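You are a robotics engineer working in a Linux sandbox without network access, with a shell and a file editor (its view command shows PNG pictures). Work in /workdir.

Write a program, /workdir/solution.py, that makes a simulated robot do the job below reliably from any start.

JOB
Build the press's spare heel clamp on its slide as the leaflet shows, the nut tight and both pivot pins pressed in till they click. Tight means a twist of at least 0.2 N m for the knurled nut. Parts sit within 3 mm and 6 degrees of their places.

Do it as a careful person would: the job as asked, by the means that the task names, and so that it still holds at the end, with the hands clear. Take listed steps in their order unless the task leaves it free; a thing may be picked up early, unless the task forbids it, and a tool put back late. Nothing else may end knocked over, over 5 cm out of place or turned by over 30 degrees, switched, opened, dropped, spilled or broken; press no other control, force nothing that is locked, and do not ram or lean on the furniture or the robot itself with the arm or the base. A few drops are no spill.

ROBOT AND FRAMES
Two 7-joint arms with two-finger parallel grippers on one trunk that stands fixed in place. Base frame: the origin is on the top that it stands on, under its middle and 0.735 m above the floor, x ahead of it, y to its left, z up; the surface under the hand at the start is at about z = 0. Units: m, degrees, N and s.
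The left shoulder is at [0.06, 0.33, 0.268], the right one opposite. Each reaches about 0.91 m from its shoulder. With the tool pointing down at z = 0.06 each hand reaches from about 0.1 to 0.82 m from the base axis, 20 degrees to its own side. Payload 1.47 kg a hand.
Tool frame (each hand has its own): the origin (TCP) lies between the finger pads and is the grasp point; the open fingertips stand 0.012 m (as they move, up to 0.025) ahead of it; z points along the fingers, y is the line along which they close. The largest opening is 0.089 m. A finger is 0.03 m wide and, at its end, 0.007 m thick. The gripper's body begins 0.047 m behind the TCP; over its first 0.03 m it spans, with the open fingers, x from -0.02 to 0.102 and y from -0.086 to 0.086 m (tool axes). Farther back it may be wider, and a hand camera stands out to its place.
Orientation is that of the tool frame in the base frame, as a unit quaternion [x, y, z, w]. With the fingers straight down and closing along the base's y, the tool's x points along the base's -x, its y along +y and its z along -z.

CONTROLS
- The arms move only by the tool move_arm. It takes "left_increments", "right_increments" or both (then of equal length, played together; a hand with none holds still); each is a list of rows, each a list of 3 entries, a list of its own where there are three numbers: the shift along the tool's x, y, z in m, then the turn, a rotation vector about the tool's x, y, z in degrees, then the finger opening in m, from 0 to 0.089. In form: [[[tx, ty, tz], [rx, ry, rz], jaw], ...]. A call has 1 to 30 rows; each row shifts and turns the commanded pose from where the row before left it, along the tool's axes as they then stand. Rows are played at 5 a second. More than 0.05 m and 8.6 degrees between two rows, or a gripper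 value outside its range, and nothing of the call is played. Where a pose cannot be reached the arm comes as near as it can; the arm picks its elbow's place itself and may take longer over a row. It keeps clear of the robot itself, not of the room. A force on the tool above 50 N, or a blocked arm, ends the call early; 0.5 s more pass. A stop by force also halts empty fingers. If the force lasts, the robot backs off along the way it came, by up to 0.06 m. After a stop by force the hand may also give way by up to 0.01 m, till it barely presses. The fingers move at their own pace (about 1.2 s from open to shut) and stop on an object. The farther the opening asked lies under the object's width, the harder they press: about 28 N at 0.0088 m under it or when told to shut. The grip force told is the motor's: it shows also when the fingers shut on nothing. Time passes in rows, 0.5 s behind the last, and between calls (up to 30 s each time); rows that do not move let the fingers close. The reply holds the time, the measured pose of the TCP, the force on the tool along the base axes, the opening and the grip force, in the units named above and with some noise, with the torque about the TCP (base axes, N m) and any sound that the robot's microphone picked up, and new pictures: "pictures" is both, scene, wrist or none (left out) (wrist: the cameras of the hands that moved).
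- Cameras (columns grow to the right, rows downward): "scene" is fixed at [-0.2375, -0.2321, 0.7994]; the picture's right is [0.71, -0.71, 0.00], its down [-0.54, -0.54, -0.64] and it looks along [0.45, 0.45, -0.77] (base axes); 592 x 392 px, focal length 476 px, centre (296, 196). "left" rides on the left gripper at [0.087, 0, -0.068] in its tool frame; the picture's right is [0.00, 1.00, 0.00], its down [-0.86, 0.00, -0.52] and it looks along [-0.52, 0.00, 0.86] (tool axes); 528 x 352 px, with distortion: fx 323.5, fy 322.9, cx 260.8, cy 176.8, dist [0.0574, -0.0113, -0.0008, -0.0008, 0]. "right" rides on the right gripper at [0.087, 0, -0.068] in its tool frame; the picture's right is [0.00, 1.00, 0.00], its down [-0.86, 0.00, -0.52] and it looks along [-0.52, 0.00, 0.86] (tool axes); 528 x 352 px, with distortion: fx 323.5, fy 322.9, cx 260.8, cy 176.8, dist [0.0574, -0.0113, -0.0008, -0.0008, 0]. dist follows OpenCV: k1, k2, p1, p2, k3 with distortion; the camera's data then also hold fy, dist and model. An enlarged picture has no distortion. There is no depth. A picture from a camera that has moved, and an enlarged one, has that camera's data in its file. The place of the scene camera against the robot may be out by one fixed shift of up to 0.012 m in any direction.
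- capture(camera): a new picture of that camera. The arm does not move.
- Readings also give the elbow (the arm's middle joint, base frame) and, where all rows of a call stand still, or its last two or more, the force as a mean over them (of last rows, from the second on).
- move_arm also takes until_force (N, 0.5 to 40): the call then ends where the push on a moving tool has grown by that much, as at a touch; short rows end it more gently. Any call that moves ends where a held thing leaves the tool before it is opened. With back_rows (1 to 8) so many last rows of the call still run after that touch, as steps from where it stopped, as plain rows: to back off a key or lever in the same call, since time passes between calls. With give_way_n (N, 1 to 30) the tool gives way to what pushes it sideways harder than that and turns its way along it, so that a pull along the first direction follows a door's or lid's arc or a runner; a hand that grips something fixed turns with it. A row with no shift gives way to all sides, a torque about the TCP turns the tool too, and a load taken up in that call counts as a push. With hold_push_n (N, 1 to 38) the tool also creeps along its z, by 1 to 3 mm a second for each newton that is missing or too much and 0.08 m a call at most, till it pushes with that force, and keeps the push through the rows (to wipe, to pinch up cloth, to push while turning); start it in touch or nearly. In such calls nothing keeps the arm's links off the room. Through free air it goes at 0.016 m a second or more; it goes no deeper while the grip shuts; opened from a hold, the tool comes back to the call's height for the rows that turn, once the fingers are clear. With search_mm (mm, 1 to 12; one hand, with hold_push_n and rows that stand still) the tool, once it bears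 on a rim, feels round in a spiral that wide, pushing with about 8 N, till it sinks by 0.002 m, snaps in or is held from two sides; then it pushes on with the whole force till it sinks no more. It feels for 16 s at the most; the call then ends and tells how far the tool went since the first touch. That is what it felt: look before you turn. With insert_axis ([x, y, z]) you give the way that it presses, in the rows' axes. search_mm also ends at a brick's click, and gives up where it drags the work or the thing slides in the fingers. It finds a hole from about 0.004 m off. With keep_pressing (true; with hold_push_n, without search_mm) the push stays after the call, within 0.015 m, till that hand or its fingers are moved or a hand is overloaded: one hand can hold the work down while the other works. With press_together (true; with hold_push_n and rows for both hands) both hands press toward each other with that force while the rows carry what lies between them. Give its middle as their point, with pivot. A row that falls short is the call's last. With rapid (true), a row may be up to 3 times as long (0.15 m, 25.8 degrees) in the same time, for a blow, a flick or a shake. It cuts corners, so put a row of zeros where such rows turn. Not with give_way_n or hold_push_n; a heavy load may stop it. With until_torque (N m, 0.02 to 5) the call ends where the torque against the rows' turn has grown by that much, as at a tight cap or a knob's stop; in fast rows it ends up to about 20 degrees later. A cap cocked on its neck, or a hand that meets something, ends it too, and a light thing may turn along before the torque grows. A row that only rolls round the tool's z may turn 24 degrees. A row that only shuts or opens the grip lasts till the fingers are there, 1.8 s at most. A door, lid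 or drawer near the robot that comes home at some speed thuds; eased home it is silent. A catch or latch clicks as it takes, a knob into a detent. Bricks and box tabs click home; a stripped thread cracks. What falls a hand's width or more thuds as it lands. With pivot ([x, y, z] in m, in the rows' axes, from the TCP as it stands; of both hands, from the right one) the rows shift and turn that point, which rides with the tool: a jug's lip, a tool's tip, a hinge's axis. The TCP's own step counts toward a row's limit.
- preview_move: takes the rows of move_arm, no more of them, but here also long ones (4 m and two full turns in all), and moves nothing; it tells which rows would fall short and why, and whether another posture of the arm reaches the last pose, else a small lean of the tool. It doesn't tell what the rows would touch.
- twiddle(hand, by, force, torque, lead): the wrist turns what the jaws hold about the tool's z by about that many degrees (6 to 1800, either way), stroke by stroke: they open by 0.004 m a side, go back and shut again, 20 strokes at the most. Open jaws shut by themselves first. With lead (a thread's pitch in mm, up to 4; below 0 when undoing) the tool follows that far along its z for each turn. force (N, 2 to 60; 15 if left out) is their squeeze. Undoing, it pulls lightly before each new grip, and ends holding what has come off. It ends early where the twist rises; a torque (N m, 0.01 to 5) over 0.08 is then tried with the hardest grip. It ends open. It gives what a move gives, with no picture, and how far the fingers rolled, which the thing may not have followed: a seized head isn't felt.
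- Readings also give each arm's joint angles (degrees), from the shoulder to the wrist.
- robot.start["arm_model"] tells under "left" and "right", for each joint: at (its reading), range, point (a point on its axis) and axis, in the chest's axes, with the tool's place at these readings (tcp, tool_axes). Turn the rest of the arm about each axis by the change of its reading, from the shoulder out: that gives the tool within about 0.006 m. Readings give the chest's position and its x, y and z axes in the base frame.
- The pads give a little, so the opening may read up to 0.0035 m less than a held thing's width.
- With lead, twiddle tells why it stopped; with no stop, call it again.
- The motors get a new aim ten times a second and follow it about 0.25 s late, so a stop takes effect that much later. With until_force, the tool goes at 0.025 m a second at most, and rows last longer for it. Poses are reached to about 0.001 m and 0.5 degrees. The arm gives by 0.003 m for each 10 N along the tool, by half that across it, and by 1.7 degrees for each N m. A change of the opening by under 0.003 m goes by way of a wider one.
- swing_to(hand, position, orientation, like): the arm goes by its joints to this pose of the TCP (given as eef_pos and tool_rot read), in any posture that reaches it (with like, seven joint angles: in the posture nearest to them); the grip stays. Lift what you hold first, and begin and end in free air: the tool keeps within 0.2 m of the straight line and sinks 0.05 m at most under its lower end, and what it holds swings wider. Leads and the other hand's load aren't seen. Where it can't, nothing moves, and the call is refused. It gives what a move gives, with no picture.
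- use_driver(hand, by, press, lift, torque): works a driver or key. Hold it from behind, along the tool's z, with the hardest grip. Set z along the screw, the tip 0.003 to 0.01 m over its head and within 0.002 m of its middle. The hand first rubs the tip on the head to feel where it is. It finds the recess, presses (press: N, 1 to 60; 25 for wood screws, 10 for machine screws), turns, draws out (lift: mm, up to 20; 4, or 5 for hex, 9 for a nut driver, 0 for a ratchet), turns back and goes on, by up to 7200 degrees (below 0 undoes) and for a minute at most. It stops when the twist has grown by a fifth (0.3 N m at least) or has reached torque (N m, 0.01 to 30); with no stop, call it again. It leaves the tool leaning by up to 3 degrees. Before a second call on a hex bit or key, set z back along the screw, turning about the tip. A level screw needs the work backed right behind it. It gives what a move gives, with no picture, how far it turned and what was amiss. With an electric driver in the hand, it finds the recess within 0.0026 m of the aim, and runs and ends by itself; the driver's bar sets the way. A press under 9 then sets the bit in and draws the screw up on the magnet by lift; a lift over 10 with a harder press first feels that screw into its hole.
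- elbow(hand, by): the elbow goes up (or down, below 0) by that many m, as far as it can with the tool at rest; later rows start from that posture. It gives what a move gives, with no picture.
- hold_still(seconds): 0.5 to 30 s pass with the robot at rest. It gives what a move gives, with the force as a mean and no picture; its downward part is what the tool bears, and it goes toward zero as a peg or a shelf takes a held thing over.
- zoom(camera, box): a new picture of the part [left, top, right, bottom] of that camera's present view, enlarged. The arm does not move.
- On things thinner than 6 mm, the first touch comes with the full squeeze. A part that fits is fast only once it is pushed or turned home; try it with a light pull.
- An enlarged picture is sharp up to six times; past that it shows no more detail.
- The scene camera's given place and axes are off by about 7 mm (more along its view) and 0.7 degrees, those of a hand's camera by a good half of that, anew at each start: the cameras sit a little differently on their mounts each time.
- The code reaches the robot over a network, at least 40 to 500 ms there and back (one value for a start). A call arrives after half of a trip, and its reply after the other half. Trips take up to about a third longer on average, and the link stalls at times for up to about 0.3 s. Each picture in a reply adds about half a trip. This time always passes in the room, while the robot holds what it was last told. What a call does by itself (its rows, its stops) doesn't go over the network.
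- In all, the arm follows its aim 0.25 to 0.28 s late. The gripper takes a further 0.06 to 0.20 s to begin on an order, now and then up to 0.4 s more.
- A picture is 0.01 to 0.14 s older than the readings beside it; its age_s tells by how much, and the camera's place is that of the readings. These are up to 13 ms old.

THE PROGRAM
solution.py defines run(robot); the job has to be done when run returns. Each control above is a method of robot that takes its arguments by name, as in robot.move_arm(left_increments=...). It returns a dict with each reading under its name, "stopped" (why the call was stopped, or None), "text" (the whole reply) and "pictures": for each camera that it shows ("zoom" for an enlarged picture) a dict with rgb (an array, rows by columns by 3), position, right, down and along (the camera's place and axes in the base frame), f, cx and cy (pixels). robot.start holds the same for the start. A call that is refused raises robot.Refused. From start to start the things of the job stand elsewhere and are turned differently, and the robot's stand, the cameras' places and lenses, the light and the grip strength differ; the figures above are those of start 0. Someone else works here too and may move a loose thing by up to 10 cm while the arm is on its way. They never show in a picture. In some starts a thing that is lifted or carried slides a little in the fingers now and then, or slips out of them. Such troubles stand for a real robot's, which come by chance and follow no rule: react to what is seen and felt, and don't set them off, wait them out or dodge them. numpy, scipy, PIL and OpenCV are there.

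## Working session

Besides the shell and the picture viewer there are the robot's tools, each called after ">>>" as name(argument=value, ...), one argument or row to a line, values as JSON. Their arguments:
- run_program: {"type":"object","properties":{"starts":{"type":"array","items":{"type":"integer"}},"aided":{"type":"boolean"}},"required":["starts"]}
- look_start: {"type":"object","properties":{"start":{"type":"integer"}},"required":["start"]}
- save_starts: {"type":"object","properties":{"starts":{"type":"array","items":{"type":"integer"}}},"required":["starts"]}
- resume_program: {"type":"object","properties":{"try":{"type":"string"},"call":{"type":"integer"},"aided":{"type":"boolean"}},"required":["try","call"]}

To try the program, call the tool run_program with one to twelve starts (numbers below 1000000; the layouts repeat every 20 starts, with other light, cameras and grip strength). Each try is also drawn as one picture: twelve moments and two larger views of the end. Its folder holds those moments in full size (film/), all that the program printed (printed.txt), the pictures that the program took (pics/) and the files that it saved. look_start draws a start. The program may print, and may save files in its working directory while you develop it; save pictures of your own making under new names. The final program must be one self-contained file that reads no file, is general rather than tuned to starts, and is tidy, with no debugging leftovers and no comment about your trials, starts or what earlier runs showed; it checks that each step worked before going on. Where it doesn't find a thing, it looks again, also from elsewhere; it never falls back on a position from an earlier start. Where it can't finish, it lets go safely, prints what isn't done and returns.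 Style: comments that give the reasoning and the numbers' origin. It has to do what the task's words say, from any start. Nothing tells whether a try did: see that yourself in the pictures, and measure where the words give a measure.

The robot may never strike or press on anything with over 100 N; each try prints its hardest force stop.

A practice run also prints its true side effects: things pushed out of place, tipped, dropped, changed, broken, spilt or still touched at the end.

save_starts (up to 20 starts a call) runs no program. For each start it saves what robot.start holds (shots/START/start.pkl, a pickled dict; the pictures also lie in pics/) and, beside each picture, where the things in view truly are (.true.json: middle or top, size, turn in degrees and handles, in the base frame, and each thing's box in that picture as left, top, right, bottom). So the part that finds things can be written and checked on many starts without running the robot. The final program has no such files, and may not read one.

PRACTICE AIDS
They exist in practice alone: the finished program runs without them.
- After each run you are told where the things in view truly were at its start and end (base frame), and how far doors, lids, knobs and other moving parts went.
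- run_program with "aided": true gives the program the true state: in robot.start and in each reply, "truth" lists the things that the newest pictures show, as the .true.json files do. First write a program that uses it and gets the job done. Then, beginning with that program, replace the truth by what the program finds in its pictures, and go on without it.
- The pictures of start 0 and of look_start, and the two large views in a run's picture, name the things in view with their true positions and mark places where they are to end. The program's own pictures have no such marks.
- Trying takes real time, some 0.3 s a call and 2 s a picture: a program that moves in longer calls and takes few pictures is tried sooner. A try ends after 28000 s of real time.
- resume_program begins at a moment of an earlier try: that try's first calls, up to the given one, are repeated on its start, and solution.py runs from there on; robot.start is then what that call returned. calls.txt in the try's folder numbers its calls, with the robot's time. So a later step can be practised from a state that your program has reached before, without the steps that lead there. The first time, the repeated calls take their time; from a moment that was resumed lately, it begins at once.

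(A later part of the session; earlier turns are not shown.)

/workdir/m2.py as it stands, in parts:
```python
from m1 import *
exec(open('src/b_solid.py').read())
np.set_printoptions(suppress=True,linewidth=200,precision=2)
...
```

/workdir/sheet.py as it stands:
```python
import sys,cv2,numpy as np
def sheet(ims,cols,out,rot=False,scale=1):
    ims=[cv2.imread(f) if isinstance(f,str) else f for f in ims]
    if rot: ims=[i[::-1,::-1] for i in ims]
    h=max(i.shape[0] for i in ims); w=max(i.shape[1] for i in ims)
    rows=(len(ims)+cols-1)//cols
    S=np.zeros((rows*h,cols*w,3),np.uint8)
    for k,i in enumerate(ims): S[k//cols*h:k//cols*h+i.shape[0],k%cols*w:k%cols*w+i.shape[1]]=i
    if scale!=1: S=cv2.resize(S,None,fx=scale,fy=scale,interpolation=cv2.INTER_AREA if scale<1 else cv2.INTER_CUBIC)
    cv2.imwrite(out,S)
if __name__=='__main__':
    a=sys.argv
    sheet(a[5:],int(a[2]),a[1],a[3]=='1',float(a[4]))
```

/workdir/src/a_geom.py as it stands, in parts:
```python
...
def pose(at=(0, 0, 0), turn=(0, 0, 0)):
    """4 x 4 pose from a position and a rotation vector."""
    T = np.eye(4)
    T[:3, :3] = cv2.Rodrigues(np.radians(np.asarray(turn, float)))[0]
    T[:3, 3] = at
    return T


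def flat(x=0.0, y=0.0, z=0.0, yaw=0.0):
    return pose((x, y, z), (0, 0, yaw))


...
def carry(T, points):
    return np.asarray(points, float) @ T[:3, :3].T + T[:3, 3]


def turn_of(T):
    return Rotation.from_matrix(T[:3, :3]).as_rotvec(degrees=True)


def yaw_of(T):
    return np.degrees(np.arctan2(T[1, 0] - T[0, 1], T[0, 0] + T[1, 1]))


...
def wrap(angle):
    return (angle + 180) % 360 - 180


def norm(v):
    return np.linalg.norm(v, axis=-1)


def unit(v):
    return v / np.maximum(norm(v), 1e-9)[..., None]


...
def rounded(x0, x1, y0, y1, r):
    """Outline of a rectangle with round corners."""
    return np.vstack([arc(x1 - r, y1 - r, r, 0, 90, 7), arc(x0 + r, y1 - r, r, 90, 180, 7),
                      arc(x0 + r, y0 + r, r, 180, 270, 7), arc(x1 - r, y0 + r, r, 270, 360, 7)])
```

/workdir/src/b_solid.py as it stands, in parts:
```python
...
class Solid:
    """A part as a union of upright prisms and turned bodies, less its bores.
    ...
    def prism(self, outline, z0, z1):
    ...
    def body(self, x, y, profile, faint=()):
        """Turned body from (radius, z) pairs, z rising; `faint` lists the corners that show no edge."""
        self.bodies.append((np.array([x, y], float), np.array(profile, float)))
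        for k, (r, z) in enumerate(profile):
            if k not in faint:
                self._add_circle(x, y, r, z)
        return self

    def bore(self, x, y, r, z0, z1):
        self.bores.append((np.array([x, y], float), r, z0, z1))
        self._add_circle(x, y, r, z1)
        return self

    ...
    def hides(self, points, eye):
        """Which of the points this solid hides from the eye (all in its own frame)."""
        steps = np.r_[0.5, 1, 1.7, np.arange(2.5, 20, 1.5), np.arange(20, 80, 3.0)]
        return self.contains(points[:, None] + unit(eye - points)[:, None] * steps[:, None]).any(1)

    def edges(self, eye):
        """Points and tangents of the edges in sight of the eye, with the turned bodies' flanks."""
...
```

View /workdir/pics/a.png

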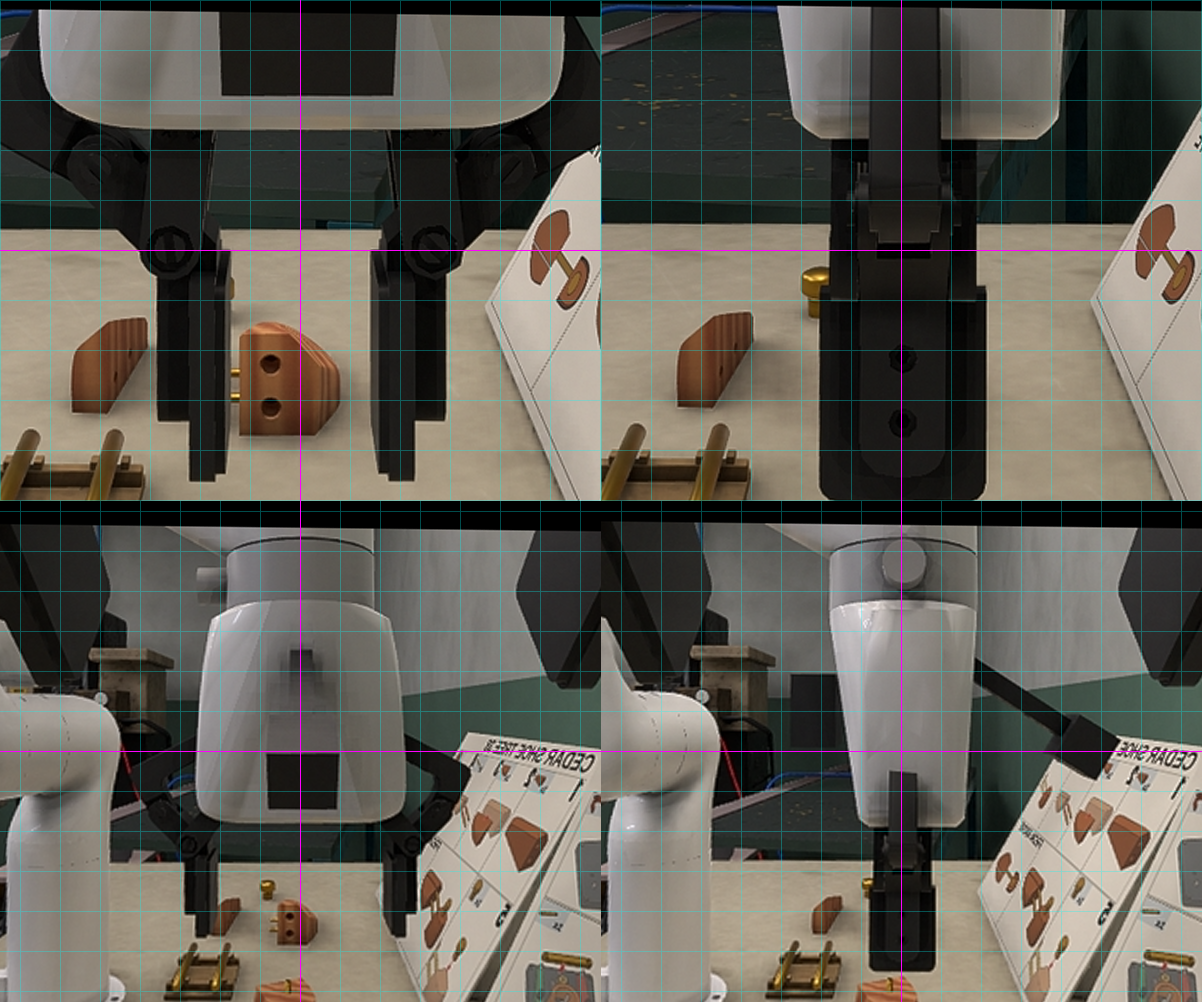

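```bash
cd /workdir; python3 - <<'E'
s=open('src/b_solid.py').read()
s+='''
    def patches(self):
        """Flat or convex pieces of the surface, as corner points, that together fill the silhouette."""
        pieces = []
        for outline, z0, z1, _, _ in self.prisms[:1]:  # further prisms are fittings of another colour
            outline = cv2.approxPolyDP(outline.astype(np.float32), 0.5, True)[:, 0]
            foot, top = (np.c_[outline, np.full(len(outline), z)] for z in (z0, z1))
            pieces += [(foot, False), (top, False)]
            pieces += [(np.array([foot[k - 1], foot[k], top[k], top[k - 1]]), False) for k in range(len(top))]
        for centre, profile in [] if self.prisms else self.bodies:
            rims = [np.c_[arc(*centre, r, 0, 345, 24), np.full(24, z)] for r, z in profile]
            pieces += [(np.vstack(pair), True) for pair in zip(rims[:-1], rims[1:])]
        return pieces
'''
open('src/b_solid.py','w').write(s)
E
cat > src/c_models.py <<'E'
# All sizes below were measured on the parts with the hand cameras.

def make_slide():
    """Origin: on the bench, on the axis of the boss; x points to the threaded stud."""
    slide = Solid(4).prism(rounded(-62, 128, -98, 98, 10), 0, 18)
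    slide.body(0, 0, [(10, 18), (10, 26)]).bore(0, 0, 5.1, 2, 26)
    slide.body(71, 0, [(3.85, 18), (3.85, 42), (3, 44)], faint=[1])
    for side in (-1, 1):
        slide.bore(20, side * 68, 4.25, 2, 18)
        slide.body(-14, side * 66, [(4, 18), (4, 25.5), (1.9, 28.7)], faint=[1])
        slide.prism([(56, side * 18.6), (88, side * 18.6), (88, side * 22.6), (56, side * 22.6)], 18, 25)
        for x in (-52.2, 117.8):
            slide.body(x, side * 88, [(3.8, 18), (3.8, 20.7)], faint=[0])
    return slide


def make_band():
    """Origin: under the hole in the tab; the open end points to -x."""
    wall = np.vstack([[(-113, -41)], arc(-61, 0, 41, -90, 90, 37), [(-113, 41), (-113, 34.1)],
                      arc(-61, 0, 31.1, 90, -90, 37), [(-113, -34.1)]])
    return Solid(2).prism(wall, 0, 36).prism(rounded(-27, 16.8, -15.8, 15.8, 4), 0, 10).bore(0, 0, 4.8, -1, 10)


def make_arm(side):
    """Origin: under the pivot hole. The green arm (side -1) mirrors the red one."""
    outline = np.array([(-62, -25.7), (-60, -2), (-46, 10), (0, 15), (16, 11), (94, 3), (99, -2), (99, -10),
                        (94, -15), (16, -13), (-38, -14), (-44, -25.7)]) * (1, side)
    arm = Solid(2).prism(outline, 0, 12).bore(0, 0, 4.5, -1, 12).bore(-34, -2 * side, 4.65, -1, 12)
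    return arm.body(88, -6 * side, [(4, 12), (4, 23.5), (1.7, 26.7)], faint=[1])


SLIDE = make_slide()
BAND = make_band()
RING = Solid(1.5).body(0, 0, [(17.95, 0), (17.95, 12)]).bore(0, 0, 10.5, -1, 12)
NUT = Solid(1.2).body(0, 0, [(8, 0), (13.6, 4), (13.6, 16.3), (12.25, 18)], faint=[0]).bore(0, 0, 4.4, -1, 18)
TIE_BAR = Solid(2).prism(rounded(-74, 74, -10, 10, 9.99), 0, 10).bore(62, 0, 4.9, -1, 10).bore(-62, 0, 4.9, -1, 10)
# A pin's origin lies under its collar.
LAST_PIN = Solid(1.2).body(0, 0, [(3, -24), (4.8, -21), (4.8, -0.01), (14, 0), (14, 10.5), (12.8, 12), (5, 12.01),
                                  (5, 41.5), (2.7, 44)], faint=[1, 2, 7])
PIVOT_PIN = Solid(1).body(0, 0, [(2.2, -24), (4, -21), (4, -0.01), (9, 0), (9, 2), (7.4, 2.01), (7.4, 12.7),
                                 (9, 12.71), (9, 15.2), (8.5, 16)], faint=[1, 2, 5, 6, 8])
PIN_BLOCK = Solid(3).prism(rounded(-75, 75, -22, 22, 4), 0, 28)
BLOCK_TOP = 28


def fingertip(width):
    """How far the fingertips stand ahead of the TCP: they swing on links as the jaws move."""
    return np.interp(width, [0, 20, 36, 60, 75, 89], [24.4, 25.2, 24.6, 21.3, 17.6, 12.5])


def hand_boxes(width):
    """The gripper as boxes (x0, x1, y0, y1, z0, z1) in the tool frame, the fingers first."""
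    tip, half = fingertip(width), width / 2
    finger = [(-15, 15, half, half + 7.3, tip - 42, tip),             # pad plate
              (-7.5, 7.5, half + 7, half + 13.5, tip - 42, tip - 11),  # bar on its back
              (-14, 14, half + 3, half + 18, -47, tip - 40)]           # knuckle
    link = [(-7, 7, half + 18, half + 32, -60, tip - 48), (-7, 7, half + 32, min(half + 55, 86), -75, tip - 57)]
    pairs = [b for x0, x1, y0, y1, z0, z1 in finger + link for b in ((x0, x1, y0, y1, z0, z1), (x0, x1, -y1, -y0, z0, z1))]
    return pairs + [(-30, 30, -54, 54, -90, -45), (-50, 50, -54, 54, -190, -90), (60, 110, -16, 16, -110, -62)]
E
cat > src/d_vision.py <<'E'
# ---------------------------------------------------------------- seeing

# Hue range (degrees), saturation range and brightness range (bench = 1) once the bench is balanced to BENCH_TINT.
BENCH_TINT = np.array([1.0, 0.93, 0.79], np.float32)
COLOURS = {
    "red": ((-25, 11), (0.36, 1), (0.12, 9)),
    "orange": ((10, 33), (0.62, 1), (0.12, 9)),
    "brass": ((29, 62), (0.48, 1), (0.2, 9)),
    "wood": ((20, 44), (0.36, 0.8), (0.25, 9)),
    "green": ((85, 175), (0.25, 1), (0.08, 9)),
    "slate": ((170, 280), (0.04, 0.6), (0.12, 0.95)),
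    "black": ((0, 360), (0, 1), (0, 0.48)),
    "steel": ((0, 360), (0, 0.12), (0.3, 9)),
}


class View:
    """One undistorted picture with its camera; for a hand camera also the tool's pose and the fingers' mask."""

    def __init__(self, picture, mount_error=None, tool=None, width=None):
        self.rgb = np.ascontiguousarray(picture["rgb"])
        self.size = np.array(self.rgb.shape[1::-1])
        self.f, self.centre = picture["f"], np.array([picture["cx"], picture["cy"]])
        self.stated = pose(1000 * np.array(picture["position"]))
        self.stated[:3, :3] = Rotation.from_matrix(np.c_[picture["right"], picture["down"], picture["along"]]).as_matrix()
        self.camera = self.stated if mount_error is None else self.stated @ mount_error
        self.tool = tool
        self.tones = 16 * np.sqrt(self.rgb.astype(np.float32) + 4)  # the root lifts edges between dark faces
        self.fingers = np.zeros(self.rgb.shape[:2], np.uint8)
        for x0, x1, y0, y1, z0, z1 in [] if tool is None else hand_boxes(width)[:6]:
            corners = list(itertools.product((x0 - 1, x1 + 1), (y0 - 0.7, y1 + 0.7), (z0, z1 + 1)))
            cv2.fillConvexPoly(self.fingers, cv2.convexHull(self.project(carry(tool, corners)).astype(np.int32)), 1)
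        self._hsv = None

    @property
    def eye(self):
        return self.camera[:3, 3]

    def project(self, points, camera=None):
        camera = self.camera if camera is None else camera
        local = (np.asarray(points, float) - camera[:3, 3]) @ camera[:3, :3]
        return local[..., :2] / np.maximum(local[..., 2:], 1) * self.f + self.centre

    def on_level(self, pixel, z):
        """Where the pixel's ray meets the height z (far off if it does not point down)."""
        ray = self.camera[:3, :3] @ np.r_[(np.asarray(pixel) - self.centre) / self.f, 1]
        return self.eye + ray * (z - self.eye[2]) / min(ray[2], -0.01)

    def scale(self, point):
        """Pixels per mm at a point."""
        return self.f / max((point - self.eye) @ self.camera[:3, 2], 1)

    def shows(self, pixels):
        cell = np.clip(pixels, 0, self.size - 1).astype(int)
        return ((pixels > 2) & (pixels < self.size - 2)).all(-1) & (self.fingers[cell[..., 1], cell[..., 0]] == 0)

    def mask(self, colour):
        if self._hsv is None:
            smooth = cv2.GaussianBlur(self.rgb, (0, 0), 0.8).astype(np.float32)
            raw = cv2.cvtColor(smooth, cv2.COLOR_RGB2HSV)
            bench = (raw[..., 0] > 15) & (raw[..., 0] < 90) & (raw[..., 1] > 0.08) & (raw[..., 1] < 0.42) & (raw[..., 2] > 60)
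            tint = np.median(smooth[bench], axis=0) if bench.mean() > 0.05 else 160 * BENCH_TINT
            self._hsv = cv2.cvtColor(smooth * (BENCH_TINT / tint), cv2.COLOR_RGB2HSV)
        (h0, h1), (s0, s1), (v0, v1) = COLOURS[colour]
        h, s, v = cv2.split(self._hsv)
        return ((h - h0) % 360 <= h1 - h0) & (s >= s0) & (s <= s1) & (v >= v0) & (v <= v1) & (self.fingers == 0)

    def nearest_edges(self, pixels, normals, reach):
        """Offset along each normal to the likeliest edge within reach (pixels), and that edge's contrast."""
        steps = np.arange(-np.ceil(reach) - 2, np.ceil(reach) + 2.1, 0.5)
        line = pixels[:, None] + normals[:, None] * steps[:, None] - 0.5
        aside = 1.2 * normals[:, None, ::-1] * (1, -1)
        profile = sum(cv2.remap(self.tones, (line + k * aside).astype(np.float32), None, cv2.INTER_LINEAR,
                                borderMode=cv2.BORDER_REPLICATE) for k in (-1, 0, 1)) / 3
        contrast, steps = norm(profile[:, 4:] - profile[:, :-4]), steps[3:-3]
        before, here, after = contrast[:, :-2], contrast[:, 1:-1], contrast[:, 2:]
        peaks = here * ((here > before) & (here >= after) & (here > EDGE_CONTRAST))
        best = np.arange(len(pixels)), (np.sqrt(peaks) * np.exp(-(steps / reach) ** 2)).argmax(1)
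        bend = np.minimum(before[best] - 2 * here[best] + after[best], -1e-6)
        return steps[best[1]] + np.clip(0.25 * (before[best] - after[best]) / bend, -0.5, 0.5), peaks[best]


EDGE_CONTRAST = 8  # about three times the cameras' grain on the scale of View.tones
# How far a fit may stray from its first guess: shifts along, then turns about the axes of the frame it works in.
ON_BENCH = (50, 50, 0.3, 0.1, 0.1, 30)
IN_JAWS = (3, 0.5, 3, 0.5, 5, 3)


def match_edges(solid, T, view, reach, others=()):
    """The solid's edge points in sight, their pixels and normals, and the picture's edges next to them."""
    points, tangents = solid.edges(carry(inv(T), view.eye))
    world = carry(T, points)
    keep = view.shows(view.project(world)) & (world[:, 2] > -2)
    for other, place in others:
        keep[keep] = ~other.hides(carry(inv(place), world[keep]), carry(inv(place), view.eye))
    if keep.sum() < 8:
        return None
    points, pixels = points[keep], view.project(world[keep])
    normals = unit(view.project(carry(T, points + 0.1 * tangents[keep])) - pixels)[:, ::-1] * (1, -1)
    scale = view.scale(world[keep].mean(0))
    offsets, contrast = view.nearest_edges(pixels, normals, max(2, reach * scale))
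    return SimpleNamespace(points=points, pixels=pixels, normals=normals, offsets=offsets, contrast=contrast,
                           scale=scale, view=view, share=keep.mean())


def support(solid, T, view, others=()):
    """The share of the solid's visible edges that the picture bears out."""
    found = match_edges(solid, T, view, 0.6, others)
    if found is None:
        return 0.0
    close = (found.contrast > 0) & (np.abs(found.offsets) < max(0.8, 0.35 * found.scale))
    return close.mean() * min(1, found.share / 0.3)


def fit(solid, T, views, reaches, freedom=ON_BENCH, axes=None, others=(), mount=False):
    """Moves the pose T till the solid's edges lie on those of the pictures (robust Gauss-Newton).

    The steps are taken in the frame `axes`. With `mount`, the camera's place on the hand is fitted as well and
    the views are updated."""
    axes = pose(carry(T, solid.points.mean(0))) if axes is None else axes
    first, cameras = inv(axes) @ T, [view.camera for view in views]
    stiffness = 1 / np.array(tuple(freedom) + (MOUNT_FREEDOM if mount else ())) ** 2
    state = np.zeros(len(stiffness))

    def placed(x):
        return axes @ pose(x[:3], x[3:6]) @ first

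    def camera_of(x, k):
        return cameras[k] @ pose(x[6:9], x[9:]) if mount else cameras[k]

    for reach in reaches:
        rows, misses, weights = [], [], []
        for k, view in enumerate(views):
            found = match_edges(solid, placed(state), view, reach, others)
            if found is None:
                continue
            moved = [view.project(carry(placed(x), found.points), camera_of(x, k)) for x in state + 0.01 * np.eye(len(state))]
            rows.append(((np.array(moved) - found.pixels) * found.normals).sum(2).T / (0.01 * found.scale))
            misses.append(found.offsets / found.scale)
            weights.append(np.minimum(found.contrast / 40, 1))
        if not rows:
            break
        rows, misses, weights = np.vstack(rows), np.concatenate(misses), np.concatenate(weights)
        step = np.zeros(len(state))
        for spread in reach * np.linspace(1, 0.3, 5):
            # Neighbouring samples err alike, so each counts as no better than about half the reach.
            w = weights / (1 + ((misses - rows @ step) / spread) ** 2) ** 2 / (0.5 * reach) ** 2
            step = np.linalg.solve(rows.T @ (rows * w[:, None]) + np.diag(stiffness), rows.T @ (w * misses) - stiffness * state)
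        state += step
        for k, view in enumerate(views):
            view.camera = camera_of(state, k)
    return placed(state)


MOUNT_FREEDOM = (4, 4, 4, 0.5, 0.5, 0.5)  # the stated error of a hand camera


def silhouette(pieces, T, view, shrink):
    """The pieces drawn at the pose T in a picture shrunk by that factor, and the drawing's corner in it."""
    pixels = view.project(carry(T, np.vstack([corners for corners, _ in pieces]))) * shrink
    corner = np.floor(pixels.min(0)).astype(int) - 4
    drawing = np.zeros(np.minimum(np.ceil(pixels.max(0)).astype(int) + 4 - corner, 600)[::-1], np.uint8)
    ends = np.cumsum([len(corners) for corners, _ in pieces])
    for polygon, (_, convex) in zip(np.split(((pixels - corner - 0.5) * 8).astype(np.int32), ends), pieces):
        cv2.fillPoly(drawing, [cv2.convexHull(polygon) if convex else polygon], 1, shift=3)
    return drawing.astype(np.float32), corner


def find(solid, colour, lies, view, near=None, within=np.inf):
    """Places where the picture shows the solid, best first, as (score, pose).

    `lies` are its possible attitudes on the bench. Their silhouettes are slid over each patch of the solid's
    colour; the best matches are then fitted to the edges, and the score joins colour and edges."""
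    middle = (solid.points.min(0) + solid.points.max(0)) / 2
    length = np.ptp(solid.points, axis=0).max()
    height = carry(lies[0], middle)[2]
    scale = view.scale(view.on_level(view.size / 2, height) if near is None else np.r_[near[:2], height])
    shrink = min(1, 70 / (length * scale))
    span = length * scale * shrink
    coloured = cv2.resize(view.mask(colour).astype(np.float32), None, fx=shrink, fy=shrink, interpolation=cv2.INTER_AREA)
    hidden = cv2.resize(view.fingers.astype(np.float32), coloured.shape[::-1], interpolation=cv2.INTER_AREA)
    pad, slack = 700, int(0.4 * span) + 2
    padded = np.pad(coloured + 0.3 * hidden, pad, constant_values=0.3)  # what is out of sight may be either
    density = cv2.GaussianBlur(coloured, (0, 0), max(1, span / 5), borderType=cv2.BORDER_CONSTANT)
    rows, columns = np.nonzero((density == cv2.dilate(density, np.ones((5, 5)))) & (density > 0.08))
    seeds = [view.on_level((np.array([columns[k], rows[k]]) + 0.5) / shrink, height)
             for k in np.argsort(-density[rows, columns])]
    seeds = [s for s in seeds if norm(s[:2]) < 1100 and (near is None or norm(s[:2] - near[:2]) < within + length / 2)]
    pieces, results = solid.patches(), []
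    for seed in seeds[:8]:
        guesses = []
        for lie in lies:
            T = pose(np.r_[(seed - carry(lie, middle))[:2], 0]) @ lie
            drawing, corner = silhouette(pieces, T, view, shrink)
            left, top = np.clip(corner + pad - slack, 0, None)
            window = padded[top:top + drawing.shape[0] + 2 * slack, left:left + drawing.shape[1] + 2 * slack]
            if window.shape != (drawing.shape[0] + 2 * slack, drawing.shape[1] + 2 * slack):
                continue
            rim = cv2.dilate(drawing, np.ones((7, 7))) - drawing
            likeness = cv2.matchTemplate(window, drawing / max(drawing.sum(), 1) - rim / max(rim.sum(), 1), cv2.TM_CCORR)
            _, best, _, shift = cv2.minMaxLoc(likeness)
            centre = carry(T, middle)
            moved = view.on_level(view.project(centre) + (np.array(shift) - slack) / shrink, centre[2])
            guesses.append((best, pose(moved - centre) @ T))
        guesses.sort(key=lambda guess: -guess[0])
        tried = []
        for likeness, T in guesses:
            if likeness < max(0.3, 0.8 * guesses[0][0]) or len(tried) == 4:
                break
            if all(norm(turn_of(inv(T) @ other)) > 25 for other in tried):
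                tried.append(T)
                T = fit(solid, T, [view], np.array([5, 4, 3, 2, 1.2, 0.8]) * (1 if length > 100 else 0.6))
                results.append((0.75 * support(solid, T, view) + 0.25 * likeness, T))
    return sorted(results, key=lambda result: -result[0])


def turned(lie, period=360, step=8):
    """One attitude at every heading."""
    return [flat(yaw=yaw) @ lie for yaw in np.arange(0, period, step)]
E
cat > dev.py <<'E'
import pickle,json,time,glob,sys
from types import SimpleNamespace
for f in sorted(glob.glob('/workdir/src/[a-y]_*.py')): exec(compile(open(f).read(),f,'exec'))
from sheet import sheet
np.set_printoptions(suppress=True,linewidth=200,precision=2)
def xyy(T): return f'({T[0,3]:.1f},{T[1,3]:.1f},{T[2,3]:.1f},{yaw_of(T):.1f})'
def overlay(view,items,im=None):
    im=view.rgb[...,::-1].copy() if im is None else im
    for S,T in items:
        f=match_edges(S,T,view,.6)
        if f is None: continue
        for p,g in zip(f.pixels,(f.contrast>0)&(abs(f.offsets)<max(.8,.35*f.scale))): cv2.circle(im,tuple(((p-.5)*16).astype(int)),14,(0,255,0) if g else (255,0,255),-1,cv2.LINE_AA,4)
    return im
def truth(i):
    T={}
    for c in ('scene','left','right'):
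        for t in json.load(open(f'/workdir/shots/{i%20}/pics/000_{c}.true.json'))['things']: T[(t['name'],tuple(t['centre']))]=t
    return list(T.values())
E
cat > t.py <<'E'
from dev import *
out={}
for i in range(20):
    d=pickle.load(open(f'shots/{i}/start.pkl','rb')); v=View(d['pictures']['scene']); t=time.time()
    r=find(SLIDE,'slate',turned(flat()),v)
    print(i,[f'{s:.2f}'+xyy(T) for s,T in r[:2]],round(time.time()-t,1),end=' ')
    if r:
        T=r[0][1]; out[i]=T
        print('; '.join(f"{t['name'][-7:]} {carry(inv(T),np.array(t['centre'])*1e3)[:2].astype(int)} {wrap(t['yaw']+90-yaw_of(T)):.0f}" for t in truth(i) if t['name'] in ('heel clamp leaflet','heel band','tie bar')))
pickle.dump(out,open('plates.pkl','wb'))
E
python3 t.py
```

```text
0 ['0.90(218.5,90.6,0.3,-0.3)', '0.51(285.8,89.7,0.0,-178.7)'] 0.8 el band [ -1 363] -15; tie bar [  97 -196] 4; leaflet [318 -72] -15
1 ['0.55(219.8,142.8,-0.0,0.6)', '0.42(291.0,148.3,-0.1,-175.5)'] 0.9 tie bar [  98 -218] 15; leaflet [ 280 -113] -2
2 ['0.87(239.9,145.0,0.2,0.3)', '0.48(303.8,146.3,-0.0,177.8)'] 0.6 el band [-22 375] -12; tie bar [ 144 -152] -3; leaflet [305  45] 2
3 ['0.83(222.1,132.4,0.0,0.5)', '0.60(287.9,133.0,0.0,-179.5)'] 0.6 el band [101 363] 19; tie bar [ 132 -207] -4; leaflet [292  25] 1
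4 ['0.79(259.2,-166.3,0.2,44.7)', '0.55(306.0,-119.8,0.2,-135.3)'] 0.5 el band [154 301] 24; tie bar [ 192 -149] 23; leaflet [ 354 -100] -4
5 ['0.43(295.1,133.4,0.0,-175.0)', '0.41(259.8,98.2,-0.0,90.8)'] 0.8 el band [  -2 -345] 165; tie bar [-88 102] 176; leaflet [-257   90] 167
6 ['0.73(210.7,-368.6,-0.0,0.7)', '0.38(237.7,-338.5,0.0,-83.8)'] 0.6 el band [-47 378] -25; tie bar [ 130 -205] 16; leaflet [328   8] -9
7 ['0.69(375.1,258.9,-0.1,135.0)', '0.45(328.5,306.7,-0.0,-42.4)'] 0.5 el band [-72 334] 11; tie bar [ 169 -163] -24; leaflet [ 347 -120] 2
8 ['0.34(304.5,-287.5,0.0,177.1)', '0.32(274.7,-261.2,-0.0,-98.3)'] 0.4 el band [ 148 -265] 176; tie bar [-76 245] 168; leaflet [-225   14] -174
9 ['0.73(233.8,80.9,0.1,-0.2)', '0.50(302.1,81.2,0.1,178.1)'] 0.6 el band [ 62 356] -6; tie bar [ 146 -145] -9; leaflet [326 -86] 11
10 ['0.58(213.4,129.3,0.1,3.8)', '0.41(278.8,138.9,-0.4,-179.8)'] 0.5 el band [148 379] 6; tie bar [  92 -204] 1; leaflet [346 -58] 14
11 ['0.50(229.8,-365.9,-0.0,-5.1)', '0.46(259.4,-340.7,0.3,-89.9)'] 0.4 el band [-118  318] 11; tie bar [ 149 -195] -19; leaflet [311 136] 19
12 ['0.79(218.3,128.4,-0.3,-0.1)', '0.47(284.7,127.3,0.0,-178.6)'] 0.5 el band [117 353] -5; tie bar [ 116 -200] 12; leaflet [301  64] -8
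13 ['0.49(156.1,342.9,0.0,87.1)', '0.40(147.2,372.7,-0.0,-39.0)'] 0.9 el band [-305  -38] -106; tie bar [-803 -184] -106; leaflet [-711 -391] -91
14 ['0.31(293.7,-282.2,0.0,81.4)', '0.29(245.5,-242.2,-0.0,-1.2)'] 0.5 el band [347 112] -76; tie bar [-183  -62] -88; leaflet [ -40 -205] -90
15 ['0.40(330.0,-191.5,-0.0,-135.2)', '0.39(286.2,-234.7,-0.0,47.6)'] 0.7 el band [ -41 -281] -178; tie bar [-32 187] -174; leaflet [-283  -19] -166
16 ['0.88(223.2,141.9,0.1,-0.3)', '0.63(289.3,141.4,0.1,179.7)'] 0.7 el band [-46 348] -4; tie bar [ 166 -204] -15; leaflet [348 -40] -8
17 ['0.37(305.8,-256.8,-0.0,-87.3)', '0.37(335.1,-290.7,-0.1,170.4)'] 0.4 el band [-248 -144] 90; tie bar [304  -1] 85; leaflet [220 160] 78
18 ['0.74(233.6,146.5,0.1,-0.4)', '0.48(298.6,147.1,-0.0,-176.9)'] 0.7 el band [ 88 341] -12; tie bar [  85 -218] -5; leaflet [301  68] 5
19 ['0.87(261.5,-194.6,-0.3,44.8)', '0.52(312.2,-144.5,-0.3,-135.3)'] 0.5 el band [111 390] -13; tie bar [ 126 -205] -3; leaflet [349 -85] -15
```

```bash
cd /workdir; python3 - <<'E'
s=open('src/c_models.py').read()
s=s.replace('''BLOCK_TOP = 28
''','''BLOCK_TOP = 28

# What the hands must keep off. The leaflet is a wedge on its side: x runs from its front to its back.
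LEAFLET = Solid(50).prism([(-97, 0), (97, 0), (48, 265), (34, 265)], -210, 210)
LEAFLET_UPRIGHT = pose(turn=(90, 0, 0))
TRUNK = Solid(50).prism(rounded(-115, 55, -28, 28, 5), 70, 115).body(0, 0, [(48, 0), (48, 75), (21, 76), (21, 1000)])
ARM_BASE = Solid(50).body(0, 0, [(65, 0), (65, 12), (48, 13), (48, 200)])
SHOULDER = {"left": np.array([60, 330, 268.0]), "right": np.array([60, -330, 268.0])}
''')
open('src/c_models.py','w').write(s)
E
cat > t.py <<'E'
from dev import *
ims=[];R=[]
for i in (1,8,13,16):
    d=pickle.load(open(f'shots/{i}/start.pkl','rb')); v=View(d['pictures']['scene']); im=v.rgb[...,::-1].copy()
    t=[t for t in truth(i) if t['name']=='heel clamp leaflet'][0]; T=flat(t['centre'][0]*1e3,t['centre'][1]*1e3,0,t['yaw']+90)
    for S,P in ((LEAFLET,T@LEAFLET_UPRIGHT),(TRUNK,flat()),(ARM_BASE,flat(60,330)),(ARM_BASE,flat(60,-330))):
        for c,_ in S.patches(): cv2.polylines(im,[v.project(carry(P,c)).astype(np.int32)],True,(0,255,0))
        for p in v.project(carry(P,S.points)): cv2.circle(im,tuple(p.astype(int)),1,(255,0,255))
    ims.append(im)
    Y,Sl=np.meshgrid(np.arange(240,-240,-1.),np.arange(320,-20,-1.)); uv=v.project(carry(T,np.stack([-97+Sl*131/296,Y,Sl*265/296],-1))).astype(np.float32)
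    R.append(cv2.remap(v.rgb[...,::-1].copy(),uv,None,1))
sheet(ims+R,4,'pics/a.png',scale=.8)
E
python3 t.py
```

```text
(no output)
```

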